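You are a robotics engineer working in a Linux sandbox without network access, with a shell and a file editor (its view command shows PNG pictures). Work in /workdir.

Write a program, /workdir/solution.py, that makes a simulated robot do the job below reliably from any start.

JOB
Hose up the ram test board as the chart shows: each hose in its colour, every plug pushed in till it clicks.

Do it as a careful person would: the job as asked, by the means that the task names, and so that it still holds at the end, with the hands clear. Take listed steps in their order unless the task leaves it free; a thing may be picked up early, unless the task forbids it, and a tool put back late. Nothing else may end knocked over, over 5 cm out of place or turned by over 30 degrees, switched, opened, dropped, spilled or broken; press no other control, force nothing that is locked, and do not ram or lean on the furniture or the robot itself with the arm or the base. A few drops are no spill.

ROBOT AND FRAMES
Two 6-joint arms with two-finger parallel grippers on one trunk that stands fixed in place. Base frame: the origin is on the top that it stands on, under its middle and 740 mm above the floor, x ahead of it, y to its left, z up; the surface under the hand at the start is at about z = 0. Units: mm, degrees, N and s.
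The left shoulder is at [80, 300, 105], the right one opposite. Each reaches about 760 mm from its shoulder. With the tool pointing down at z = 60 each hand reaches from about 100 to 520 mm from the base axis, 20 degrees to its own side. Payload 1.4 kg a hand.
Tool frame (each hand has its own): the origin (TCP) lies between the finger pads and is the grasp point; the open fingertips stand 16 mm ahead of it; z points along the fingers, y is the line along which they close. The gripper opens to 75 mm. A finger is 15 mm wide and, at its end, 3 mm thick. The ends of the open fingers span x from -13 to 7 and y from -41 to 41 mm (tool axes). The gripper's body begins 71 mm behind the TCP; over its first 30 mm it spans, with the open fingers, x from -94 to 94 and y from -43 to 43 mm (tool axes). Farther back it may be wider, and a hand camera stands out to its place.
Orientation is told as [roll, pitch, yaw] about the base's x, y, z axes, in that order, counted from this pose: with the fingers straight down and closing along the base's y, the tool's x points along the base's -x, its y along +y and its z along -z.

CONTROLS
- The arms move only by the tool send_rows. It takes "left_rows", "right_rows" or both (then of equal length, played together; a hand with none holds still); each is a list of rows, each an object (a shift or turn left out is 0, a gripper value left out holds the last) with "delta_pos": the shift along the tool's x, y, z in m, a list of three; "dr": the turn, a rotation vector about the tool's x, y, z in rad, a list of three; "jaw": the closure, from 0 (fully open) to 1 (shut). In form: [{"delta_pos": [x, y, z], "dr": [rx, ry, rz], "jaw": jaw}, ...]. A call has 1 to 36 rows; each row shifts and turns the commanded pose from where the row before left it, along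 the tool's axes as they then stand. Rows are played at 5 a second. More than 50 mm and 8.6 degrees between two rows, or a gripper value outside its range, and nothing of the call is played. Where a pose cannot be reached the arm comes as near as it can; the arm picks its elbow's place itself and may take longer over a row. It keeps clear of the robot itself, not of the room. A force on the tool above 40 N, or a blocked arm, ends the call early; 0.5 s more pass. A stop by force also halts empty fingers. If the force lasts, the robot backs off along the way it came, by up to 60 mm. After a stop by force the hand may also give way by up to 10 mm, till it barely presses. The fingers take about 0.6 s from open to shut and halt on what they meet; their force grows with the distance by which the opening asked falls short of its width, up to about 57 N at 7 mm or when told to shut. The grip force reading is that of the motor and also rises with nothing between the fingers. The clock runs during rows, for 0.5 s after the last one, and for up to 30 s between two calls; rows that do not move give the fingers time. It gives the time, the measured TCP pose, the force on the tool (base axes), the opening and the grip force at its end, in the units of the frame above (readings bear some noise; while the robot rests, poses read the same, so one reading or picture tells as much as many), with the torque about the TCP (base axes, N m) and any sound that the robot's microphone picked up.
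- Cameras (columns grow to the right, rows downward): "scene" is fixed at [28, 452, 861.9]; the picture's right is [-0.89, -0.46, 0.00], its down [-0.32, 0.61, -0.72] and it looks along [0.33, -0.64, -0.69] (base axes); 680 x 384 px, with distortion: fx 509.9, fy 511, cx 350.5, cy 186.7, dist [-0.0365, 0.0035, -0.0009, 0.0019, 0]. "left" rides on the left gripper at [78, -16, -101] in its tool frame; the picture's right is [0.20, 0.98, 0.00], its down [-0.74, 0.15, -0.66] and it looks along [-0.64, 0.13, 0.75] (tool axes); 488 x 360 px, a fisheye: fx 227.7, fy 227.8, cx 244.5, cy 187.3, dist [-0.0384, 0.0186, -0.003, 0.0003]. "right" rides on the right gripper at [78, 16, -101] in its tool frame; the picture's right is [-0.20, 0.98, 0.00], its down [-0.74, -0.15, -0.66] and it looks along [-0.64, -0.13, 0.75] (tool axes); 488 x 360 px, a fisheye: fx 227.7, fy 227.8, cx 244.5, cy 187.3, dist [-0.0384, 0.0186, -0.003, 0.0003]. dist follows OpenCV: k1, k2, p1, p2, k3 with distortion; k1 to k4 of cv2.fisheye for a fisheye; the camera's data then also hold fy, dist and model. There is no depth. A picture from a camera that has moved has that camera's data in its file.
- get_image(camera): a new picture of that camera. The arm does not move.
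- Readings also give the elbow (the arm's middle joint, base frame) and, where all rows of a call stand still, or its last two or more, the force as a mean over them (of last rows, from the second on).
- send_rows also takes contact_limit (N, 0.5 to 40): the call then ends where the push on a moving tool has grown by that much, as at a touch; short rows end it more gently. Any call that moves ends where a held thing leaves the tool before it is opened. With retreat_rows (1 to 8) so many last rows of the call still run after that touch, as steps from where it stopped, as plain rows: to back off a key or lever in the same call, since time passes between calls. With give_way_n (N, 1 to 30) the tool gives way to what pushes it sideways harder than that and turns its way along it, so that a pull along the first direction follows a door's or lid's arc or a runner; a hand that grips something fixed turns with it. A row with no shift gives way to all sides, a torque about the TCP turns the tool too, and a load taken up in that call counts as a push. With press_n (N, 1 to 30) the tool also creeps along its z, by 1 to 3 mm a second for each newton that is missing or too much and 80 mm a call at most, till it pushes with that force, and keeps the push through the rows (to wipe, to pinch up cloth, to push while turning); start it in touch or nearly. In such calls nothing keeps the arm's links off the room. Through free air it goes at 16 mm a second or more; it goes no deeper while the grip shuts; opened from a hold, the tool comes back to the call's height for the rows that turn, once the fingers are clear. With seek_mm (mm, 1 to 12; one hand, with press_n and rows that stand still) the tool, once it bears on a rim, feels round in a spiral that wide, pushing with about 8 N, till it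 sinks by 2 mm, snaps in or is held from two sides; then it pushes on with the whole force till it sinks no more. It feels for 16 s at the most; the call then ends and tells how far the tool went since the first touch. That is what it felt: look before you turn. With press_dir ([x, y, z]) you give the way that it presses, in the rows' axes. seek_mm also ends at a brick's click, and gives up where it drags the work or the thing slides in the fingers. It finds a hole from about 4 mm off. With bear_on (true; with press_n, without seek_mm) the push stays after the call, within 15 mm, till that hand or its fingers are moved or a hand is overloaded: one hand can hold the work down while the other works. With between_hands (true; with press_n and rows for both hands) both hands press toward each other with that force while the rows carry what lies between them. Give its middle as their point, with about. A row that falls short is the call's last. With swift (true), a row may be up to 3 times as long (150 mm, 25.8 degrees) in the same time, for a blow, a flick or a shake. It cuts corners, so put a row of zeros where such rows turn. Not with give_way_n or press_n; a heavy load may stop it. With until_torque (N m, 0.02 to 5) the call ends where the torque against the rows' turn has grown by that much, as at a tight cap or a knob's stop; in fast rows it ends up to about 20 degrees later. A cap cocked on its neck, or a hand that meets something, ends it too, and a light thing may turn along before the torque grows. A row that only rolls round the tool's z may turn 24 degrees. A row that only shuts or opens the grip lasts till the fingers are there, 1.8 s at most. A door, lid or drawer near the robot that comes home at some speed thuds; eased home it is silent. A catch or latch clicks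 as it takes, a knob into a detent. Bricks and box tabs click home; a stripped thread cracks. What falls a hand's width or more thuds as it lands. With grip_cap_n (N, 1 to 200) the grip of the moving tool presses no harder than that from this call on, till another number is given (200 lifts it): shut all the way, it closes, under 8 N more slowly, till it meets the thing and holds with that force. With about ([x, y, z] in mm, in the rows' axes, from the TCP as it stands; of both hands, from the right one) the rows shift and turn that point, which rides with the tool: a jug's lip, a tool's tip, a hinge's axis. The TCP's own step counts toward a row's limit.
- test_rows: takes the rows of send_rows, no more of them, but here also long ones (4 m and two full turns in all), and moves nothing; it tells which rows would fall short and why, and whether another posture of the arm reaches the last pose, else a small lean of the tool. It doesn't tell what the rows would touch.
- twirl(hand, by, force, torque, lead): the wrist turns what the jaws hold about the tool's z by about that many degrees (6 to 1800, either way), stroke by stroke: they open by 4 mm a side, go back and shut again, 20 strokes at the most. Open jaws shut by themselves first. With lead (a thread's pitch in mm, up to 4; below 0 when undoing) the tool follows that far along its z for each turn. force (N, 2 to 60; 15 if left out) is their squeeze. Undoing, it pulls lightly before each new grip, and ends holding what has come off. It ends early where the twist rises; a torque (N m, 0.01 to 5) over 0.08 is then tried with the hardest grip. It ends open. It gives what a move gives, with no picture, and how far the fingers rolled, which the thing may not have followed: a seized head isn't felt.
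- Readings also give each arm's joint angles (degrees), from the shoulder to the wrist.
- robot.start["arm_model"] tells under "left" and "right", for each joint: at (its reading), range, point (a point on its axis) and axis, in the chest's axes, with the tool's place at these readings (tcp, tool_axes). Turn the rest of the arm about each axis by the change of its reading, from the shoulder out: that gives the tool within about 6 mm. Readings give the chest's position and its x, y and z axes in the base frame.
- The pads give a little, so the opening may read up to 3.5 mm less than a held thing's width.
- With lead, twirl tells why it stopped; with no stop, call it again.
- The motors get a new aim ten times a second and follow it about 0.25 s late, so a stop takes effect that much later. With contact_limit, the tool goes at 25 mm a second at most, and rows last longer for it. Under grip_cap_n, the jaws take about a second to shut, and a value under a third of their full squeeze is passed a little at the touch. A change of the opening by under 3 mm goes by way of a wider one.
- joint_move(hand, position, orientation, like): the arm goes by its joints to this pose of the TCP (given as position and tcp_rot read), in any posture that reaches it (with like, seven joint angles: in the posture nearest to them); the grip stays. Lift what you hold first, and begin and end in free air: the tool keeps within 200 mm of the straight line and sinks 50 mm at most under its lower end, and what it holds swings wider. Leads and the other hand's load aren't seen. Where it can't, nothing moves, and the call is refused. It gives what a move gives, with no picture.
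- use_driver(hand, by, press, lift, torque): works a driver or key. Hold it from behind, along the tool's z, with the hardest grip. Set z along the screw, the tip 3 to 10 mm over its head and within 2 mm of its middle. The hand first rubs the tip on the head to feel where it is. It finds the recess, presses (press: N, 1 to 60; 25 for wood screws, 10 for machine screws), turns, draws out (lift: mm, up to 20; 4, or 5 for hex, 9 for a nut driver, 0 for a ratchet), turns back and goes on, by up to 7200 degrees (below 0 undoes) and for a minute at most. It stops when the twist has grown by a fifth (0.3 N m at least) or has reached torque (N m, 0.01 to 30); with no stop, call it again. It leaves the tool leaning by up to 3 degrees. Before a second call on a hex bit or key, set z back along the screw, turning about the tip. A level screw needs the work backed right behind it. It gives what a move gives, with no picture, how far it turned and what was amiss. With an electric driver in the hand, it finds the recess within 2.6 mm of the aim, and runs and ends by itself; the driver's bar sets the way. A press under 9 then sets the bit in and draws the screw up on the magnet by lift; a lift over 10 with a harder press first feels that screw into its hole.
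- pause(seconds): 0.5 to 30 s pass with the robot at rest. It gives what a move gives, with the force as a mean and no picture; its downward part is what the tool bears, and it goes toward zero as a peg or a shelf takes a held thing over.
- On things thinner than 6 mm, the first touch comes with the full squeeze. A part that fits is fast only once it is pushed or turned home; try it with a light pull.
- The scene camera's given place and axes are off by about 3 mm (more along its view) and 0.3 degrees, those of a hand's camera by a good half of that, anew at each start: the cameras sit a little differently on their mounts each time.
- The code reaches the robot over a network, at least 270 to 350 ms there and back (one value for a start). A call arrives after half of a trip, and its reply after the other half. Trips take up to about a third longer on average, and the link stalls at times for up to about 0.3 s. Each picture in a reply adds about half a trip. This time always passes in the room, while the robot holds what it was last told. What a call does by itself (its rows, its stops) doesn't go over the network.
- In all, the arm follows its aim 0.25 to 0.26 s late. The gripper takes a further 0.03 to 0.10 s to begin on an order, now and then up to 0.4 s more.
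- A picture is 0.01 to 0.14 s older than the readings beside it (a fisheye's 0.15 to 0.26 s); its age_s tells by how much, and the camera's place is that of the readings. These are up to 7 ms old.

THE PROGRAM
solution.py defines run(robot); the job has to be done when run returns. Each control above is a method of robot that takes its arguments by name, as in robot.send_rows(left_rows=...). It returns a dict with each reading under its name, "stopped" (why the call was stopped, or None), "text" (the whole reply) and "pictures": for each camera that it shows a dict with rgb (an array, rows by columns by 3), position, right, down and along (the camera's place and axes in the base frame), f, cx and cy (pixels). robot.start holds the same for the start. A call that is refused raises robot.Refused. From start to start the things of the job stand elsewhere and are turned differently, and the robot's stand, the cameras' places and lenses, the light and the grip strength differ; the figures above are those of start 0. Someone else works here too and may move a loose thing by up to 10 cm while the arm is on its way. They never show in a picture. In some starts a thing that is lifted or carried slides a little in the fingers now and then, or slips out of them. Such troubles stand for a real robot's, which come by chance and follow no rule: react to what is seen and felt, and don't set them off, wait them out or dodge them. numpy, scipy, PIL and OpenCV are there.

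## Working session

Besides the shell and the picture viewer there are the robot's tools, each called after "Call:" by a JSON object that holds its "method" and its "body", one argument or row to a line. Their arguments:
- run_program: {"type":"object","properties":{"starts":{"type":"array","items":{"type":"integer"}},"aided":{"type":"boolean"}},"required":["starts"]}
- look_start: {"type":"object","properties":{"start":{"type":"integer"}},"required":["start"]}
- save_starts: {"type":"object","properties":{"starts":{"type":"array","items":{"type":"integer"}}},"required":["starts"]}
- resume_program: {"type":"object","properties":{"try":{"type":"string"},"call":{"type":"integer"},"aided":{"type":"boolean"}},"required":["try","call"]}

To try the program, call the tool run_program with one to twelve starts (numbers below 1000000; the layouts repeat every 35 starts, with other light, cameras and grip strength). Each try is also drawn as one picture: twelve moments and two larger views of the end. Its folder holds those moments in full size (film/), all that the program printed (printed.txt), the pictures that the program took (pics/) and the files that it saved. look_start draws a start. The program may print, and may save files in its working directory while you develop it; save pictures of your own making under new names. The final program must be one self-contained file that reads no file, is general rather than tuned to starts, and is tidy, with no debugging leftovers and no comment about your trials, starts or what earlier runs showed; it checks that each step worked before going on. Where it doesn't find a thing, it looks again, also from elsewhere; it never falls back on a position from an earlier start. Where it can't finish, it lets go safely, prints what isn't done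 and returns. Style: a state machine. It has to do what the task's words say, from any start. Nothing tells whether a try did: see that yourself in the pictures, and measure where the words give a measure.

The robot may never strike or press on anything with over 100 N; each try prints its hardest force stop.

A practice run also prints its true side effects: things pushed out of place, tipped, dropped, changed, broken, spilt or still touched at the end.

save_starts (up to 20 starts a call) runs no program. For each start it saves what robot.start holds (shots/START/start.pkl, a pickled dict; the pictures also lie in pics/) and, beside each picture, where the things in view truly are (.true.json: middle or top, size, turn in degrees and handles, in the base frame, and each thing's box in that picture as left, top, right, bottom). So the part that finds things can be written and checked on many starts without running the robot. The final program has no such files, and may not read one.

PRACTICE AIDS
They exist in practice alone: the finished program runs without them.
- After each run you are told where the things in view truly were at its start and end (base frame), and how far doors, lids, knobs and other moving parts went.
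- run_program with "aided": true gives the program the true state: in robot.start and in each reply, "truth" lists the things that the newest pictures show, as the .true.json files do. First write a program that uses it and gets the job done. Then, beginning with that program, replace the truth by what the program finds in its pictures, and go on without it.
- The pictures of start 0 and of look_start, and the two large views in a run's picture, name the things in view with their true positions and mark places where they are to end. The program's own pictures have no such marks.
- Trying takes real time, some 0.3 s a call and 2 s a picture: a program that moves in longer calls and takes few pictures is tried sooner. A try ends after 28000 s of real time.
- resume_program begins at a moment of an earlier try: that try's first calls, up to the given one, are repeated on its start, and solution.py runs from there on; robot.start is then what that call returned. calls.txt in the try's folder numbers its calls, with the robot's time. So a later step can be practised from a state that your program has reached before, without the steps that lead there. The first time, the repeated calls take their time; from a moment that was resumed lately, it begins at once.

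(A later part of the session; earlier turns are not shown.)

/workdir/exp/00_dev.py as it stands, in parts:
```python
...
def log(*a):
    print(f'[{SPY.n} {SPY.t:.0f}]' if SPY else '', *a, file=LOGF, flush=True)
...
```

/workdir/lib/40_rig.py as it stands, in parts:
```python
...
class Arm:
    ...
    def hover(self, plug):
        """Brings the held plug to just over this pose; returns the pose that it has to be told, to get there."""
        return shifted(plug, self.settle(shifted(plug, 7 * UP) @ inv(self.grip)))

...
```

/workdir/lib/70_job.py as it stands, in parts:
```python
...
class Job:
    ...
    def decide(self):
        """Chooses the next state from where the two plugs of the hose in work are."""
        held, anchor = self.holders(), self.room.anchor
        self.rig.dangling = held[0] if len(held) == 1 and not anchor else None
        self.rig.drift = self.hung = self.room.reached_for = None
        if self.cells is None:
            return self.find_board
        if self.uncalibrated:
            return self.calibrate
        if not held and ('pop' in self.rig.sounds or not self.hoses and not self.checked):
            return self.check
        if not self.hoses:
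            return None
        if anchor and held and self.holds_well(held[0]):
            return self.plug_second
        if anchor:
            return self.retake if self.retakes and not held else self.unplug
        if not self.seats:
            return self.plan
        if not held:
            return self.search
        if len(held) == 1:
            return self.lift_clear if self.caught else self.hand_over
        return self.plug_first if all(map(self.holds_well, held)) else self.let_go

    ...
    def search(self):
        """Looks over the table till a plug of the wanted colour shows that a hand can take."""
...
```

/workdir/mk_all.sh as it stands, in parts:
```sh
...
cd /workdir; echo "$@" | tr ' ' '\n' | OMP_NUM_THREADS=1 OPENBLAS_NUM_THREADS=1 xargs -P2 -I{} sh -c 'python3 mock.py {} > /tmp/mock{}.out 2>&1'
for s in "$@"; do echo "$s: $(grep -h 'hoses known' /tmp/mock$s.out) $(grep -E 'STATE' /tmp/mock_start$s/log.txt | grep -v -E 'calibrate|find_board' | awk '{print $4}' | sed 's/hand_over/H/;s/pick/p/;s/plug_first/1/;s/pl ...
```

Call:
{"method": "run_program", "body": {
  "starts": [182,209,203,217,244,238,175,205,177,179,191,184],
  "aided": true
}}

```text
start 182: the program ran to its end; ended at 764 s after 195 calls; force stops 0; side effects: none; picture: runs/021_start182/film.png
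truly, at the start (base frame, mm): black air hose middle [304.0, 123.0, 6.0]; black hose plug middle [138.0, 114.0, 7.0], turned -90.0 degrees; black hose plug middle [469.0, 136.0, 7.0], turned -83.0 degrees; blue air hose middle [240.0, 112.0, 4.0]; blue hose plug middle [84.0, 58.0, 8.0], turned -71.0 degrees; blue hose plug middle [397.0, 167.0, 8.0], turned -71.0 degrees; orange air hose middle [113.0, -298.0, 5.0]; orange hose plug middle [-48.0, -262.0, 8.0], turned -103.0 degrees; orange hose plug middle [275.0, -335.0, 8.0], turned -103.0 degrees; blue air hose middle [268.0, -391.0, 4.0]; blue hose plug middle [105.0, -420.0, 8.0], turned -80.0 degrees; blue hose plug middle [431.0, -361.0, 8.0], turned -80.0 degrees; orange air hose middle [141.0, -398.0, 5.0]; orange hose plug middle [-24.0, -410.0, 8.0], turned -86.0 degrees; orange hose plug middle [307.0, -395.0, 9.0], turned -92.0 degrees; hose chart middle [481.0, -115.0, 133.0], turned -90.0 degrees
truly, at the end (base frame, mm): black air hose middle [371.0, 132.0, 7.0]; black hose plug middle [537.0, 128.0, 7.0], turned 1.0 degrees; blue air hose middle [304.0, -74.0, 135.0]; blue hose plug middle [289.0, -12.0, 61.0], turned 136.0 degrees; blue hose plug middle [290.0, -146.0, 55.0], turned -90.0 degrees; orange air hose middle [113.0, -298.0, 5.0]; orange hose plug middle [-48.0, -262.0, 8.0], turned -103.0 degrees; orange hose plug middle [275.0, -335.0, 8.0], turned -103.0 degrees; blue air hose middle [268.0, -391.0, 4.0]; blue hose plug middle [105.0, -421.0, 8.0], turned -80.0 degrees; blue hose plug middle [431.0, -361.0, 8.0], turned -80.0 degrees; orange air hose middle [233.0, -226.0, 143.0]; orange hose plug middle [290.0, -227.0, 56.0], turned 36.0 degrees; orange hose plug middle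 [180.0, -233.0, 55.0], turned 135.0 degrees; hose chart middle [481.0, -115.0, 133.0], turned -90.0 degrees; new gas diffuser middle [255.0, 505.0, 14.0], turned 90.0 degrees
let_go: a move was cut short

start 209: the program ran to its end; ended at 775 s after 195 calls; force stops 0; side effects: hose blue b is still touched; picture: runs/021_start209/film.png
truly, at the start (base frame, mm): black air hose middle [197.0, 128.0, 5.0]; black hose plug middle [32.0, 123.0, 7.0], turned -89.0 degrees; black hose plug middle [363.0, 128.0, 7.0], turned -90.0 degrees; blue air hose middle [285.0, 210.0, 5.0]; blue hose plug middle [451.0, 221.0, 8.0], turned -86.0 degrees; orange air hose middle [140.0, -320.0, 5.0]; orange hose plug middle [-24.0, -301.0, 8.0], turned -97.0 degrees; orange hose plug middle [305.0, -339.0, 8.0], turned -97.0 degrees; blue air hose middle [181.0, -425.0, 5.0]; blue hose plug middle [16.0, -418.0, 8.0], turned -93.0 degrees; blue hose plug middle [347.0, -433.0, 8.0], turned -93.0 degrees; orange air hose middle [183.0, -501.0, 5.0]; orange hose plug middle [19.0, -481.0, 8.0], turned -97.0 degrees; orange hose plug middle [348.0, -522.0, 8.0], turned -97.0 degrees; hose chart middle [452.0, -121.0, 133.0], turned -88.0 degrees; new gas diffuser middle [255.0, 505.0, 14.0], turned 90.0 degrees
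truly, at the end (base frame, mm): black air hose middle [197.0, 128.0, 5.0]; black hose plug middle [32.0, 123.0, 7.0], turned -89.0 degrees; black hose plug middle [363.0, 128.0, 7.0], turned -90.0 degrees; blue air hose middle [245.0, -174.0, 137.0]; blue hose plug middle [291.0, -147.0, 56.0], turned -162.0 degrees; blue hose plug middle [180.0, -191.0, 55.0], turned -131.0 degrees; orange air hose middle [140.0, -320.0, 5.0]; orange hose plug middle [-24.0, -301.0, 8.0], turned -97.0 degrees; orange hose plug middle [305.0, -339.0, 8.0], turned -97.0 degrees; blue air hose middle [220.0, 70.0, 237.0]; blue hose plug middle [223.0, 65.0, 71.0], turned 27.0 degrees; blue hose plug middle [208.0, 79.0, 403.0], turned 28.0 degrees; orange air hose middle [234.0, -227.0, 143.0]; orange hose plug middle [291.0, -227.0, 56.0], turned -25.0 degrees; orange hose plug middle [180.0, -233.0, 55.0], turned 140.0 degrees; new gas diffuser middle [255.0, 505.0, 14.0], turned 90.0 degrees

start 203: the program ran to its end; ended at 762 s after 202 calls; force stops 0; side effects: hose blue b is still touched; picture: runs/021_start203/film.png
truly, at the start (base frame, mm): black air hose middle [175.0, 81.0, 5.0]; black hose plug middle [10.0, 96.0, 7.0], turned -96.0 degrees; black hose plug middle [339.0, 61.0, 7.0], turned -97.0 degrees; blue air hose middle [355.0, 106.0, 5.0]; blue hose plug middle [190.0, 110.0, 8.0], turned -91.0 degrees; blue hose plug middle [521.0, 101.0, 8.0], turned -92.0 degrees; orange air hose middle [157.0, -430.0, 5.0]; orange hose plug middle [-4.0, -469.0, 8.0], turned -77.0 degrees; orange hose plug middle [318.0, -392.0, 8.0], turned -77.0 degrees; blue air hose middle [119.0, -408.0, 8.0]; blue hose plug middle [-38.0, -354.0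, 7.0], turned -110.0 degrees; blue hose plug middle [274.0, -466.0, 8.0], turned -112.0 degrees; orange air hose middle [245.0, -514.0, 5.0]; orange hose plug middle [83.0, -549.0, 8.0], turned -78.0 degrees; orange hose plug middle [407.0, -481.0, 8.0], turned -78.0 degrees; hose chart middle [473.0, -176.0, 133.0], turned -90.0 degrees
truly, at the end (base frame, mm): black air hose middle [175.0, 81.0, 5.0]; black hose plug middle [10.0, 96.0, 7.0], turned -96.0 degrees; black hose plug middle [339.0, 61.0, 7.0], turned -97.0 degrees; blue air hose middle [254.0, 52.0, 331.0]; blue hose plug middle [274.0, 50.0, 198.0], turned -153.0 degrees; blue hose plug middle [176.0, 44.0, 333.0], turned -56.0 degrees; orange air hose middle [157.0, -430.0, 5.0]; orange hose plug middle [-4.0, -469.0, 8.0], turned -77.0 degrees; blue air hose middle [119.0, -408.0, 8.0]; blue hose plug middle [-38.0, -354.0, 7.0], turned -110.0 degrees; blue hose plug middle [274.0, -466.0, 8.0], turned -112.0 degrees; orange air hose middle [229.0, -280.0, 142.0]; orange hose plug middle [290.0, -277.0, 56.0], turned -39.0 degrees; orange hose plug middle [179.0, -283.0, 56.0], turned 143.0 degrees; new gas diffuser middle [255.0, 455.0, 14.0], turned 90.0 degrees; new contact tip middle [165.0, 455.0, 26.0], turned 90.0 degrees
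plug_first: the plug does not go into TAIL2
hand_over: the blue plug has moved

start 217: the program ran to its end; ended at 765 s after 193 calls; force stops 0; side effects: none; picture: runs/021_start217/film.png
truly, at the start (base frame, mm): black air hose middle [304.0, 123.0, 6.0]; black hose plug middle [138.0, 114.0, 7.0], turned -90.0 degrees; black hose plug middle [469.0, 136.0, 7.0], turned -83.0 degrees; blue air hose middle [240.0, 112.0, 4.0]; blue hose plug middle [84.0, 58.0, 8.0], turned -71.0 degrees; blue hose plug middle [397.0, 167.0, 8.0], turned -71.0 degrees; orange air hose middle [113.0, -298.0, 5.0]; orange hose plug middle [-48.0, -262.0, 8.0], turned -103.0 degrees; orange hose plug middle [275.0, -335.0, 8.0], turned -103.0 degrees; blue air hose middle [268.0, -391.0, 4.0]; blue hose plug middle [431.0, -361.0, 8.0], turned -80.0 degrees; orange air hose middle [141.0, -398.0, 5.0]; orange hose plug middle [-24.0, -410.0, 8.0], turned -86.0 degrees; orange hose plug middle [307.0, -395.0, 9.0], turned -92.0 degrees; hose chart middle [481.0, -115.0, 133.0], turned -90.0 degrees; new gas diffuser middle [255.0, 505.0, 14.0], turned 90.0 degrees
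truly, at the end (base frame, mm): black air hose middle [336.0, 103.0, 7.0]; black hose plug middle [173.0, 70.0, 7.0], turned -170.0 degrees; black hose plug middle [500.0, 127.0, 7.0], turned 7.0 degrees; blue air hose middle [303.0, -83.0, 139.0]; blue hose plug middle [289.0, -12.0, 60.0], turned -142.0 degrees; blue hose plug middle [290.0, -147.0, 55.0], turned -91.0 degrees; orange air hose middle [113.0, -298.0, 5.0]; orange hose plug middle [-48.0, -262.0, 8.0], turned -103.0 degrees; orange hose plug middle [275.0, -335.0, 8.0], turned -103.0 degrees; blue air hose middle [268.0, -391.0, 4.0]; blue hose plug middle [431.0, -361.0, 8.0], turned -80.0 degrees; orange air hose middle [236.0, -238.0, 141.0]; orange hose plug middle [290.0, -227.0, 56.0], turned 92.0 degrees; orange hose plug middle [179.0, -233.0, 56.0], turned 34.0 degrees; hose chart middle [481.0, -115.0, 133.0], turned -90.0 degrees

start 244: the program ran to its end; ended at 763 s after 195 calls; force stops 0; side effects: hose blue b is still touched; picture: runs/021_start244/film.png
truly, at the start (base frame, mm): black air hose middle [197.0, 128.0, 5.0]; black hose plug middle [32.0, 123.0, 7.0], turned -89.0 degrees; black hose plug middle [363.0, 128.0, 7.0], turned -90.0 degrees; blue air hose middle [285.0, 210.0, 5.0]; blue hose plug middle [120.0, 200.0, 8.0], turned -86.0 degrees; blue hose plug middle [451.0, 221.0, 8.0], turned -86.0 degrees; orange air hose middle [140.0, -320.0, 5.0]; orange hose plug middle [-24.0, -301.0, 8.0], turned -97.0 degrees; orange hose plug middle [305.0, -339.0, 8.0], turned -97.0 degrees; blue air hose middle [181.0, -425.0, 5.0]; blue hose plug middle [16.0, -418.0, 8.0], turned -93.0 degrees; blue hose plug middle [347.0, -433.0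, 8.0], turned -93.0 degrees; orange air hose middle [183.0, -501.0, 5.0]; orange hose plug middle [19.0, -481.0, 8.0], turned -97.0 degrees; orange hose plug middle [348.0, -522.0, 8.0], turned -97.0 degrees; hose chart middle [452.0, -121.0, 133.0], turned -88.0 degrees
truly, at the end (base frame, mm): black air hose middle [197.0, 128.0, 5.0]; black hose plug middle [32.0, 123.0, 7.0], turned -89.0 degrees; black hose plug middle [363.0, 128.0, 7.0], turned -90.0 degrees; blue air hose middle [240.0, -178.0, 139.0]; blue hose plug middle [291.0, -147.0, 55.0], turned -162.0 degrees; blue hose plug middle [180.0, -191.0, 55.0], turned -100.0 degrees; orange air hose middle [140.0, -320.0, 5.0]; orange hose plug middle [-24.0, -301.0, 8.0], turned -97.0 degrees; orange hose plug middle [305.0, -339.0, 8.0], turned -97.0 degrees; blue air hose middle [235.0, 93.0, 224.0]; blue hose plug middle [223.0, 89.0, 59.0], turned -10.0 degrees; blue hose plug middle [274.0, 104.0, 383.0], turned -13.0 degrees; orange air hose middle [233.0, -227.0, 143.0]; orange hose plug middle [290.0, -227.0, 55.0], turned -25.0 degrees; orange hose plug middle [180.0, -233.0, 55.0], turned 139.0 degrees; hose chart middle [452.0, -121.0, 133.0], turned -88.0 degrees

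start 238: the program ran to its end; ended at 771 s after 204 calls; force stops 0; side effects: hose blue b is still touched; picture: runs/021_start238/film.png
truly, at the start (base frame, mm): black air hose middle [175.0, 81.0, 5.0]; black hose plug middle [10.0, 96.0, 7.0], turned -96.0 degrees; black hose plug middle [339.0, 61.0, 7.0], turned -97.0 degrees; blue air hose middle [355.0, 106.0, 5.0]; blue hose plug middle [190.0, 110.0, 8.0], turned -91.0 degrees; blue hose plug middle [521.0, 101.0, 8.0], turned -92.0 degrees; orange air hose middle [157.0, -430.0, 5.0]; orange hose plug middle [-4.0, -469.0, 8.0], turned -77.0 degrees; orange hose plug middle [318.0, -392.0, 8.0], turned -77.0 degrees; blue air hose middle [119.0, -408.0, 8.0]; blue hose plug middle [274.0, -466.0, 8.0], turned -112.0 degrees; orange air hose middle [245.0, -514.0, 5.0]; orange hose plug middle [83.0, -549.0, 8.0], turned -78.0 degrees; orange hose plug middle [407.0, -481.0, 8.0], turned -78.0 degrees; hose chart middle [473.0, -176.0, 133.0], turned -90.0 degrees; new gas diffuser middle [255.0, 455.0, 14.0], turned 90.0 degrees
truly, at the end (base frame, mm): black air hose middle [175.0, 81.0, 5.0]; black hose plug middle [10.0, 96.0, 7.0], turned -96.0 degrees; black hose plug middle [339.0, 61.0, 7.0], turned -97.0 degrees; blue air hose middle [185.0, 79.0, 315.0]; blue hose plug middle [176.0, 87.0, 179.0], turned -132.0 degrees; blue hose plug middle [143.0, 23.0, 324.0], turned 91.0 degrees; orange air hose middle [157.0, -430.0, 5.0]; orange hose plug middle [-4.0, -469.0, 8.0], turned -77.0 degrees; orange hose plug middle [318.0, -392.0, 8.0], turned -77.0 degrees; blue air hose middle [119.0, -408.0, 8.0]; blue hose plug middle [274.0, -466.0, 8.0], turned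 -112.0 degrees; orange air hose middle [233.0, -280.0, 143.0]; orange hose plug middle [291.0, -277.0, 56.0], turned -39.0 degrees; orange hose plug middle [180.0, -284.0, 56.0], turned -166.0 degrees; new gas diffuser middle [255.0, 455.0, 14.0], turned 90.0 degrees; new contact tip middle [165.0, 455.0, 26.0], turned 90.0 degrees
plug_first: the plug does not go into TAIL2
hand_over: the blue plug has moved

start 175: the program ran to its end; ended at 763 s after 207 calls; force stops 0; side effects: hose blue a is still touched; hose blue b is still touched; picture: runs/021_start175/film.png
truly, at the start (base frame, mm): black air hose middle [341.0, -47.0, 5.0]; black hose plug middle [176.0, -68.0, 7.0], turned -84.0 degrees; black hose plug middle [506.0, -32.0, 7.0], turned -84.0 degrees; blue air hose middle [393.0, 16.0, 5.0]; blue hose plug middle [230.0, -14.0, 8.0], turned -80.0 degrees; blue hose plug middle [556.0, 46.0, 8.0], turned -80.0 degrees; orange air hose middle [331.0, -490.0, 5.0]; orange hose plug middle [168.0, -461.0, 8.0], turned -100.0 degrees; orange hose plug middle [494.0, -520.0, 8.0], turned -100.0 degrees; blue air hose middle [337.0, -574.0, 5.0]; blue hose plug middle [172.0, -585.0, 8.0], turned -87.0 degrees; blue hose plug middle [503.0, -563.0, 8.0], turned -86.0 degrees; orange air hose middle [271.0, -620.0, 5.0]; orange hose plug middle [109.0, -584.0, 8.0], turned -103.0 degrees; orange hose plug middle [433.0, -655.0, 8.0], turned -102.0 degrees; new gas diffuser middle [405.0, 355.0, 14.0], turned 90.0 degrees
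truly, at the end (base frame, mm): black air hose middle [341.0, -47.0, 5.0]; black hose plug middle [176.0, -68.0, 7.0], turned -84.0 degrees; black hose plug middle [506.0, -32.0, 7.0], turned -84.0 degrees; blue air hose middle [358.0, -340.0, 95.0]; blue hose plug middle [330.0, -341.0, 55.0], turned -155.0 degrees; blue hose plug middle [439.0, -297.0, 56.0], turned -40.0 degrees; orange air hose middle [331.0, -490.0, 5.0]; orange hose plug middle [168.0, -461.0, 8.0], turned -100.0 degrees; orange hose plug middle [494.0, -520.0, 8.0], turned -100.0 degrees; blue air hose middle [502.0, -268.0, 181.0]; blue hose plug middle [537.0, -352.0, 166.0], turned -35.0 degrees; blue hose plug middle [442.0, -243.0, 66.0], turned -67.0 degrees; orange air hose middle [384.0, -369.0, 141.0]; orange hose plug middle [440.0, -378.0, 56.0], turned -35.0 degrees; orange hose plug middle [330.0, -383.0, 56.0], turned 156.0 degrees; hose chart middle [629.0, -265.0, 133.0], turned -90.0 degrees

start 205: the program ran to its end; ended at 762 s after 200 calls; force stops 0; side effects: hose blue a is still touched; hose blue b is still touched; picture: runs/021_start205/film.png
truly, at the start (base frame, mm): black air hose middle [443.0, -26.0, 5.0]; black hose plug middle [278.0, -31.0, 7.0], turned -89.0 degrees; black hose plug middle [609.0, -26.0, 7.0], turned -90.0 degrees; blue air hose middle [372.0, 22.0, 5.0]; blue hose plug middle [207.0, 38.0, 8.0], turned -95.0 degrees; blue hose plug middle [537.0, 7.0, 8.0], turned -95.0 degrees; orange air hose middle [265.0, -483.0, 5.0]; orange hose plug middle [102.0, -452.0, 8.0], turned -101.0 degrees; orange hose plug middle [427.0, -515.0, 8.0], turned -101.0 degrees; blue air hose middle [276.0, -547.0, 5.0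]; blue hose plug middle [110.0, -544.0, 8.0], turned -91.0 degrees; blue hose plug middle [442.0, -549.0, 8.0], turned -91.0 degrees; orange air hose middle [485.0, -501.0, 5.0]; orange hose plug middle [321.0, -481.0, 8.0], turned -97.0 degrees; new gas diffuser middle [405.0, 355.0, 14.0], turned 90.0 degrees; new contact tip middle [315.0, 355.0, 26.0], turned 90.0 degrees
truly, at the end (base frame, mm): black air hose middle [443.0, -26.0, 5.0]; black hose plug middle [278.0, -31.0, 7.0], turned -89.0 degrees; black hose plug middle [609.0, -26.0, 7.0], turned -90.0 degrees; blue air hose middle [395.0, -330.0, 134.0]; blue hose plug middle [331.0, -341.0, 56.0], turned -152.0 degrees; blue hose plug middle [440.0, -297.0, 55.0], turned -23.0 degrees; orange air hose middle [382.0, -373.0, 142.0]; orange hose plug middle [441.0, -377.0, 56.0], turned -44.0 degrees; orange hose plug middle [330.0, -383.0, 55.0], turned 179.0 degrees; blue air hose middle [481.0, -255.0, 198.0]; blue hose plug middle [565.0, -298.0, 190.0], turned -20.0 degrees; blue hose plug middle [440.0, -243.0, 62.0], turned 74.0 degrees; orange air hose middle [489.0, -498.0, 5.0]; orange hose plug middle [325.0, -475.0, 7.0], turned -98.0 degrees; hose chart middle [611.0, -269.0, 133.0], turned -90.0 degrees

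start 177: the program ran to its end; ended at 767 s after 209 calls; force stops 0; side effects: none; picture: runs/021_start177/film.png
truly, at the start (base frame, mm): black air hose middle [489.0, 289.0, 5.0]; black hose plug middle [324.0, 271.0, 7.0], turned -85.0 degrees; black hose plug middle [654.0, 302.0, 7.0], turned -85.0 degrees; blue air hose middle [345.0, 356.0, 5.0]; blue hose plug middle [180.0, 371.0, 8.0], turned -95.0 degrees; blue hose plug middle [510.0, 341.0, 8.0], turned -95.0 degrees; orange air hose middle [333.0, -158.0, 7.0]; orange hose plug middle [167.0, -159.0, 7.0], turned -95.0 degrees; orange hose plug middle [497.0, -140.0, 15.0], turned -78.0 degrees; blue air hose middle [441.0, -263.0, 4.0]; blue hose plug middle [276.0, -274.0, 8.0], turned -87.0 degrees; blue hose plug middle [606.0, -246.0, 8.0], turned -83.0 degrees; orange air hose middle [478.0, -340.0, 5.0]; orange hose plug middle [312.0, -346.0, 8.0], turned -88.0 degrees; orange hose plug middle [643.0, -335.0, 8.0], turned -88.0 degrees; hose chart middle [609.0, 23.0, 133.0], turned -90.0 degrees
truly, at the end (base frame, mm): black air hose middle [489.0, 289.0, 5.0]; black hose plug middle [324.0, 271.0, 7.0], turned -85.0 degrees; black hose plug middle [654.0, 302.0, 7.0], turned -85.0 degrees; blue air hose middle [345.0, 356.0, 5.0]; blue hose plug middle [180.0, 371.0, 8.0], turned -95.0 degrees; blue hose plug middle [510.0, 341.0, 8.0], turned -95.0 degrees; orange air hose middle [418.0, -74.0, 93.0]; orange hose plug middle [330.0, -83.0, 55.0], turned 19.0 degrees; orange hose plug middle [440.0, -77.0, 55.0], turned 125.0 degrees; blue air hose middle [391.0, -3.0, 138.0]; blue hose plug middle [440.0, 2.0, 55.0], turned -15.0 degrees; blue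 hose plug middle [329.0, -41.0, 56.0], turned 111.0 degrees; orange air hose middle [481.0, -337.0, 5.0]; orange hose plug middle [315.0, -342.0, 7.0], turned -88.0 degrees; orange hose plug middle [646.0, -328.0, 7.0], turned -88.0 degrees; new contact tip middle [315.0, 655.0, 26.0], turned 90.0 degrees

start 179: the program ran to its end; ended at 764 s after 214 calls; force stops 0; side effects: none; picture: runs/021_start179/film.png
truly, at the start (base frame, mm): black air hose middle [449.0, 209.0, 5.0]; black hose plug middle [288.0, 168.0, 7.0], turned -77.0 degrees; black hose plug middle [611.0, 245.0, 7.0], turned -77.0 degrees; blue air hose middle [343.0, 202.0, 5.0]; blue hose plug middle [182.0, 162.0, 8.0], turned -76.0 degrees; blue hose plug middle [503.0, 243.0, 8.0], turned -76.0 degrees; orange air hose middle [505.0, -310.0, 5.0]; orange hose plug middle [342.0, -281.0, 8.0], turned -100.0 degrees; orange hose plug middle [668.0, -340.0, 8.0], turned -100.0 degrees; blue air hose middle [502.0, -390.0, 5.0]; blue hose plug middle [338.0, -363.0, 8.0], turned -99.0 degrees; blue hose plug middle [665.0, -416.0, 8.0], turned -99.0 degrees; orange air hose middle [337.0, -449.0, 5.0]; orange hose plug middle [180.0, -396.0, 8.0], turned -109.0 degrees; orange hose plug middle [494.0, -502.0, 8.0], turned -109.0 degrees; new gas diffuser middle [405.0, 555.0, 14.0], turned 90.0 degrees
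truly, at the end (base frame, mm): black air hose middle [449.0, 209.0, 5.0]; black hose plug middle [288.0, 168.0, 7.0], turned -77.0 degrees; black hose plug middle [611.0, 245.0, 7.0], turned -77.0 degrees; blue air hose middle [386.0, -121.0, 142.0]; blue hose plug middle [329.0, -141.0, 56.0], turned -141.0 degrees; blue hose plug middle [440.0, -97.0, 55.0], turned -128.0 degrees; orange air hose middle [505.0, -310.0, 5.0]; orange hose plug middle [342.0, -281.0, 8.0], turned -100.0 degrees; orange hose plug middle [668.0, -340.0, 8.0], turned -100.0 degrees; blue air hose middle [502.0, -390.0, 5.0]; blue hose plug middle [338.0, -363.0, 8.0], turned -99.0 degrees; blue hose plug middle [665.0, -416.0, 8.0], turned -99.0 degrees; orange air hose middle [378.0, -174.0, 142.0]; orange hose plug middle [440.0, -177.0, 55.0], turned -11.0 degrees; orange hose plug middle [330.0, -183.0, 55.0], turned -123.0 degrees; new contact tip middle [315.0, 555.0, 26.0], turned 90.0 degrees

start 191: the program ran to its end; ended at 763 s after 201 calls; force stops 0; side effects: hose blue a is still touched; picture: runs/021_start191/film.png
truly, at the start (base frame, mm): black air hose middle [356.0, 187.0, 9.0]; black hose plug middle [202.0, 247.0, 7.0], turned -115.0 degrees; black hose plug middle [515.0, 139.0, 8.0], turned -104.0 degrees; blue air hose middle [294.0, 141.0, 4.0]; blue hose plug middle [136.0, 91.0, 8.0], turned -74.0 degrees; blue hose plug middle [451.0, 194.0, 8.0], turned -72.0 degrees; orange air hose middle [328.0, -344.0, 6.0]; orange hose plug middle [162.0, -341.0, 7.0], turned -91.0 degrees; orange hose plug middle [494.0, -352.0, 7.0], turned -92.0 degrees; blue air hose middle [433.0, -384.0, 4.0]; blue hose plug middle [269.0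, -408.0, 8.0], turned -84.0 degrees; orange air hose middle [394.0, -407.0, 8.0]; orange hose plug middle [229.0, -385.0, 8.0], turned 88.0 degrees; orange hose plug middle [555.0, -444.0, 8.0], turned 75.0 degrees; new gas diffuser middle [355.0, 505.0, 14.0], turned 90.0 degrees; new contact tip middle [265.0, 505.0, 26.0], turned 90.0 degrees
truly, at the end (base frame, mm): black air hose middle [252.0, 171.0, 5.0]; black hose plug middle [122.0, 275.0, 8.0], turned -131.0 degrees; black hose plug middle [387.0, 76.0, 8.0], turned -123.0 degrees; blue air hose middle [341.0, -159.0, 140.0]; blue hose plug middle [279.0, -191.0, 55.0], turned -74.0 degrees; blue hose plug middle [391.0, -147.0, 56.0], turned -136.0 degrees; orange air hose middle [328.0, -344.0, 6.0]; orange hose plug middle [162.0, -341.0, 7.0], turned -91.0 degrees; blue air hose middle [250.0, 122.0, 268.0]; blue hose plug middle [151.0, 109.0, 337.0], turned -52.0 degrees; blue hose plug middle [287.0, 135.0, 114.0], turned -113.0 degrees; orange air hose middle [343.0, -218.0, 139.0]; orange hose plug middle [390.0, -228.0, 56.0], turned 93.0 degrees; orange hose plug middle [280.0, -233.0, 55.0], turned 37.0 degrees; new contact tip middle [265.0, 505.0, 26.0], turned 90.0 degrees; wooden tip block middle [265.0, 505.0, 7.0], turned -90.0 degrees

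start 184: the program ran to its end; ended at 761 s after 203 calls; force stops 0; side effects: none; picture: runs/021_start184/film.png
truly, at the start (base frame, mm): black air hose middle [455.0, 300.0, 5.0]; black hose plug middle [290.0, 296.0, 7.0], turned -90.0 degrees; black hose plug middle [621.0, 297.0, 7.0], turned -90.0 degrees; blue air hose middle [322.0, 367.0, 5.0]; blue hose plug middle [158.0, 347.0, 8.0], turned -83.0 degrees; blue hose plug middle [487.0, 388.0, 8.0], turned -83.0 degrees; orange air hose middle [252.0, -149.0, 6.0]; orange hose plug middle [91.0, -110.0, 7.0], turned -107.0 degrees; orange hose plug middle [415.0, -181.0, 7.0], turned -99.0 degrees; blue air hose middle [362.0, -211.0, 6.0]; blue hose plug middle [204.0, -160.0, 7.0], turned -107.0 degrees; blue hose plug middle [519.0, -265.0, 7.0], turned -107.0 degrees; orange air hose middle [431.0, -255.0, 7.0]; orange hose plug middle [269.0, -289.0, 7.0], turned -74.0 degrees; orange hose plug middle [596.0, -242.0, 7.0], turned -92.0 degrees; new contact tip middle [315.0, 655.0, 26.0], turned 90.0 degrees
truly, at the end (base frame, mm): black air hose middle [455.0, 300.0, 5.0]; black hose plug middle [290.0, 296.0, 7.0], turned -90.0 degrees; black hose plug middle [621.0, 297.0, 7.0], turned -90.0 degrees; blue air hose middle [322.0, 367.0, 5.0]; blue hose plug middle [158.0, 347.0, 8.0], turned -83.0 degrees; blue hose plug middle [487.0, 388.0, 8.0], turned -83.0 degrees; orange air hose middle [331.0, 120.0, 80.0]; orange hose plug middle [329.0, 4.0, 57.0], turned -141.0 degrees; blue air hose middle [393.0, 61.0, 140.0]; blue hose plug middle [330.0, 43.0, 55.0], turned 7.0 degrees; blue hose plug middle [441.0, 57.0, 56.0], turned -160.0 degrees; orange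 air hose middle [352.0, -239.0, 5.0]; orange hose plug middle [192.0, -284.0, 7.0], turned -73.0 degrees; new contact tip middle [315.0, 655.0, 26.0], turned 90.0 degrees; wooden tip block middle [315.0, 655.0, 7.0], turned -90.0 degrees; new gas diffuser middle [405.0, 655.0, 14.0], turned 90.0 degrees
pick: the orange plug is not where it was expected
retake: the orange plug is not where it was expected
retake: the orange plug is not where it was expected
retake: the orange plug is not where it was expected
```

```bash
cd /workdir; for s in 182 209 203 217 244 238 175 205 177 179 191 184; do echo "== $s $(grep STATE runs/021_start$s/log.txt | grep -v -E 'calibrate|find_board' | awk '{print $4}' | sed 's/hand_over/H/;s/pick/p/;s/plug_first/1/;s/plug_second/2/;s/let_go/LG/;s/lift_clear/LC/;s/finish/F/;s/unplug/UP/;s/retake/RT/;s/check/C/' | tr -d '\n')"; python3 - $s <<'E'
import sys,re
L=open(f'/workdir/runs/021_start{sys.argv[1]}/log.txt').read().split('\n')
for i,l in enumerate(L):
    if 'STATE retake' in l and 'STATE' not in L[i-1] and 'SETB' not in L[i-1]:
        j=max(k for k in range(i) if 'PORT' in L[k]); n=0
        for m in L[j:i+16]:
            if re.search('PORT|push|found|lost|take ',m): print('   ',re.sub(r' \| .*| hover.*(?=truth)| scores \[[^]]*\]| at \[.*','',m)[:150])
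            if 'push 14' in m: break
E
done
```

```text
== 182 pHLGH12pHLGH12RT
    [185 720]   PORT NOSE1 right hd 10 slant 61truth [-3.2 -0.2  2.9] z 71.0 tilt 2
    [188 732]    push 4 [ 4.   0.5 -4. ] lean [-1.1 -0. ] op 14.8  truth [-2.6 -0.7  3. ] z 61.0 tilt 0
    [190 737] STATE retake ('blue', 'TAIL2', 'A2') [] TAIL2
== 209 pH12pH12RT2pH
    [137 527]   PORT NOSE1 right hd 10 slant 61truth [-1.4 -0.5  3.2] z 73.0 tilt 0
    [140 540]    push 7 [ 1.1 -0.  -5.3] lean [ 0.2 -0.7] op 14.7  truth [-1.3 -1.3  3.3] z 60.0 tilt 4
    [142 544] STATE retake ('blue', 'TAIL2', 'A2') [] TAIL2
    [147 567]   found [288.2 -14.   57.3] off [-0.6 -1.6  3.3] hd -152 tilt 7 truth blue  [ 0.8 -0.   2.7] tilt 5 yaw -101.0
    [153 587]   take left op 15.0 hd -42 slant 61
    [161 614]   PORT A2 left hd -70 slant 61truth [1.5 0.4 1. ] z 71.0 tilt 3
    [163 627]    push 14 [ 0.3  1.  -9.4] lean [0.3 0.4] op 15.0 snap
== 203 pH12pH1LGHH
== 217 pHLGH12pHLGH12RT
    [186 730]   PORT NOSE1 right hd 10 slant 61truth [ 0.1 -1.2  2.2] z 71.0 tilt 1
    [189 743]    push 7 [ 1.1  1.1 -4.6] lean [-0.3 -0.9] op 13.2  truth [ 0.2 -1.6  2.6] z 60.0 tilt 1
    [191 747] STATE retake ('blue', 'TAIL2', 'A2') [] TAIL2
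== 244 pH12pH12RT2pH
    [137 524]   PORT NOSE1 right hd 10 slant 61truth [-0.8 -1.1  2.1] z 71.0 tilt 2
    [140 538]    push 10 [-1.3  2.6 -7.7] lean [ 0.6 -0.3] op 15.1  truth [ 1.4 -2.9  2.7] z 57.0 tilt 2
    [142 542] STATE retake ('blue', 'TAIL2', 'A2') [] TAIL2
    [147 565]   found [289.7 -12.1  54.7] off [-1.   0.5  0.7] hd 162 tilt 4 truth blue  [-0.7 -0.9  2.3] tilt 3 yaw -106.0
    [153 586]   take left op 13.1 hd -63 slant 61
    [161 612]   PORT A2 left hd -70 slant 61truth [ 0.3 -2.   1. ] z 70.0 tilt 3
    [163 626]    push 14 [-0.7 -0.2 -9.4] lean [0.1 0.4] op 12.9 snap
== 238 pH12pH1LGHH
== 175 pH12RT2pH12pH1
    [96 336]   PORT A1 left hd -45 slant 61truth [ 0.1 -1.3  0.2] z 72.0 tilt 1
    [99 348]    push 4 [-2.2  0.4 -5. ] lean [-0.2  0.2] op 14.9  truth [ 0.9 -0.9  2. ] z 61.0 tilt 1
    [101 352] STATE retake ('orange', 'NOSE2', 'B2') [] NOSE2
    [106 370]   found [ 330.9 -257.4   60.1] off [-0.3  0.3  4.1] hd -4 tilt 6 truth orang [-0.9  0.4  0.9] tilt 1 yaw 79.0
    [112 391]   take right op 15.0 hd -44 slant 61
    [120 416]   PORT B2 right hd 30 slant 61truth [-2.   1.6 -0.3] z 70.0 tilt 4
    [122 429]    push 14 [-0.3 -1.3 -7.9] lean [0.4 0.2] op 14.9 snap
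== 205 pH12RT2pH12pH1
    [91 333]   PORT A1 left hd -45 slant 61truth [3.2 0.5 1.5] z 71.0 tilt 1
    [94 346]    push 7 [-3.   1.6 -6.1] lean [ 0.2 -0.2] op 13.2  truth [ 3.3 -0.5  1.1] z 59.0 tilt 1
    [96 350] STATE retake ('orange', 'NOSE2', 'B2') [] NOSE2
    [101 369]   found [ 328.3 -257.2   58.7] off [-0.8  0.3  2.7] hd -4 tilt 3 truth orang [1.7 0.2 0.3] tilt 1 yaw 105.0
    [107 388]   take right op 13.5 hd -38 slant 61
    [115 414]   PORT B2 right hd 30 slant 61truth [1.3 0.3 0.8] z 71.0 tilt 1
    [117 427]    push 14 [-0.6 -0.4 -9.2] lean [0.8 0.4] op 13.5 snap
== 177 pH12RT2pH12RT2p
    [89 319]   PORT A1 left hd -20 slant 61truth [1.2 1.8 1.4] z 72.0 tilt 4
    [92 332]    push 7 [-3.5 -0.1 -6.1] lean [ 0.6 -0.6] op 13.2  truth [1.6 0.5 2.1] z 60.0 tilt 4
    [94 336] STATE retake ('blue', 'TAIL2', 'A2') [] TAIL2
    [99 353]   found [329.1  43.1  59.1] off [-1.4  0.8  3.1] hd 54 tilt 6 truth blue  [-0.1  0.9  0.9] tilt 4 yaw 70.0
    [106 375]   take right op 13.1 hd -16 slant 61
    [114 397]   PORT A2 right hd 20 slant 61truth [0.2 0.8 0.5] z 71.0 tilt 3
    [116 411]    push 14 [-2.5  0.8 -8.5] lean [ 0.8 -0.5] op 13.0 snap
    [161 573]   PORT A1 left hd -70 slant 61truth [-1.1 -0.7  0.5] z 71.0 tilt 1
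    [164 586]    push 7 [-0.3  1.  -4.7] lean [0.9 0.1] op 13.0  truth [-0.9 -1.4  0.7] z 60.0 tilt 1
    [166 590] STATE retake ('orange', 'NOSE2', 'B2') [] B2
    [171 611]   found [330.2  42.4  59.2] off [-0.5  0.1  3.2] hd 19 tilt 2 truth orang [-0.2  0.6  0.8] tilt 1 yaw 19.0
    [178 637]   take right op 13.0 hd -21 slant 61
    [188 677]   PORT NOSE2 right hd 95 slant 61truth [0.5 0.6 1.7] z 71.0 tilt 1
    [190 691]    push 14 [ 0.5  0.7 -8.5] lean [-0.5 -0.5] op 12.9 snap
== 179 pH12RT2pH12RT2p
    [83 291]   PORT P left hd -35 slant 61truth [-5.   0.7  0.7] z 72.0 tilt 3
    [86 304]    push 10 [ 2.9  0.  -0.3] lean [-0.6 -0.1] op 13.0  truth [-5.1  0.   1.3] z 65.0 tilt 1
    [88 308] STATE retake ('blue', 'TAIL2', 'A2') [] TAIL2
    [93 324]   found [322.2 -12.6  65. ] off [-7.8  2.8  9. ] hd 176 tilt 13 truth blue  [ 0.8  0.6 -1. ] tilt 17 yaw -144.0
    [99 344]   take right op 14.7 hd -14 slant 56
    [107 366]   PORT A2 right hd -5 slant 56truth [-0.  -1.8 -1.4] z 68.0 tilt 5
    [109 380]    push 14 [-1.3  1.5 -7.2] lean [ 0.4 -0.1] op 14.5 snap
    [171 600]   PORT A1 left hd -45 slant 61truth [-0.3 -0.2  0.2] z 71.0 tilt 2
    [174 613]    push 10 [ 0.2 -1.3 -4.9] lean [-0.1  0. ] op 15.1  truth [-1.3  0.7 -0.1] z 59.0 tilt 2
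    [176 617] STATE retake ('orange', 'NOSE2', 'B2') [] NOSE2
    [181 637]   found [329.8 -57.7  59. ] off [-0.4 -0.3  3. ] hd -28 tilt 6 truth orang [ 0.2 -0.3  0. ] tilt 2 yaw 135.0
    [188 659]   take right op 14.4 hd -32 slant 61
    [198 694]   PORT B2 right hd 75 slant 61truth [-0.8 -0.2  0.6] z 71.0 tilt 2
    [200 707]    push 14 [ 0.2  0.4 -8.9] lean [ 0.4 -0. ] op 14.3 snap
== 191 pH12RT2pH12RT2pH
    [83 301]   PORT OUT left hd -75 slant 61truth [-3.   0.1 -0. ] z 70.0 tilt 3
    [86 314]    push 4 [ 3.1 -0.2 -3.7] lean [-0.6 -0.4] op 13.3  truth [-3.  -0.3  0.7] z 61.0 tilt 2
    [88 318] STATE retake ('blue', 'TAIL2', 'A2') [] TAIL2
    [93 336]   found [279.8  25.9  59.5] off [0.2 0.8 3.5] hd -81 tilt 2 truth blue  [-0.8 -0.9  1.5] tilt 1 yaw -166.0
    [98 353]   take right op 13.5 hd -15 slant 61
    [104 373]   PORT A2 right hd 75 slant 61truth [-0.9 -0.3  0.7] z 72.0 tilt 2
    [106 387]    push 14 [-0.2 -0.2 -8.3] lean [0.4 0.1] op 13.5 snap
    [153 567]   PORT P left hd -55 slant 61truth [0.3 1.5 0.3] z 71.0 tilt 1
    [156 580]    push 4 [ 0.5 -0.1 -3.6] lean [-0.7 -0.1] op 14.6  truth [ 0.3  0.4 -0.4] z 60.0 tilt 1
    [158 584] STATE retake ('orange', 'NOSE2', 'B2') [] NOSE2
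    [163 603]   found [281.7 -65.   59.9] off [ 2.3 -0.4  3.9] hd -23 tilt 9 truth orang [ 0.3 -1.   1.1] tilt 7 yaw -43.0
    [168 622]   take right op 13.7 hd -23 slant 58
    [176 657]   PORT B2 right hd 65 slant 58truth [ 0.7  0.6 -0.5] z 70.0 tilt 1
    [178 670]    push 14 [-0.3 -0.4 -8.5] lean [ 0.4 -0.1] op 13.2 snap
== 184 pH12RT2ppH12RTRTRTUP
    [85 300]   PORT B2 right hd 70 slant 64truth [-2.3  0.3  1. ] z 72.0 tilt 1
    [88 313]    push 7 [ 1.3  0.2 -5.4] lean [-0.5 -0.5] op 15.0  truth [-2.6 -1.   1.4] z 60.0 tilt 3
    [90 317] STATE retake ('blue', 'TAIL1', 'A1') [] TAIL1
    [95 338]   found [329.5 -83.2  58.4] off [-0.1 -0.9  2.4] hd -86 tilt 2 truth blue  [ 0.5 -0.8  1.6] tilt 3 yaw 11.0
    [100 355]   take left op 15.2 hd 9 slant 61
    [108 377]   PORT A1 left hd 5 slant 61truth [-0.2  0.4  0.9] z 72.0 tilt 1
    [110 390]    push 14 [-0.6 -0.9 -9.5] lean [ 1.2 -0. ] op 15.1 snap
    [167 616]   PORT OUT right hd -3 slant 61truth [-0.9 -1.5  0.6] z 73.0 tilt 5
    [170 629]    push 7 [ 3.7 -8.   0.8] lean [-1.2  2.8] op 15.2  truth [-2.  -0.7  0.2] z 65.0 tilt 3
    [172 633] STATE retake ('orange', 'NOSE1', 'B1') [] B1
    [181 670]   lost; truth [([192, -284, 7], -73, 91), ([329, 4, 57], -141, 9), ([361, 148, 18], 167, 82)]
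    [181 670]   SETBACK retake the orange plug is not where it was expected line [1771, 1759, 1959, 1489] ['draw_out', 'inspect', 'inspect']
    [181 670] STATE retake ('orange', 'NOSE1', 'B1') [] B1
    [189 701]   lost; truth [([192, -284, 7], -73, 91), ([329, 4, 57], -141, 9), ([361, 148, 18], 167, 82)]
    [189 701]   SETBACK retake the orange plug is not where it was expected line [1771, 1759, 1959, 1489] ['draw_out', 'inspect', 'inspect']
    [189 701] STATE retake ('orange', 'NOSE1', 'B1') [] B1
    [197 732]   lost; truth [([192, -284, 7], -73, 91), ([329, 4, 57], -141, 9), ([361, 148, 18], 167, 82)]
    [197 732]   SETBACK retake the orange plug is not where it was expected line [1771, 1759, 1959, 1489] ['draw_out', 'inspect', 'inspect']
    [202 752]   found [330.1   4.1  55.2] off [ 0.1  2.5 -0.8] hd 98 tilt 15 truth orang [-1.1 -0.1  1.8] tilt 9 yaw -141.0
```

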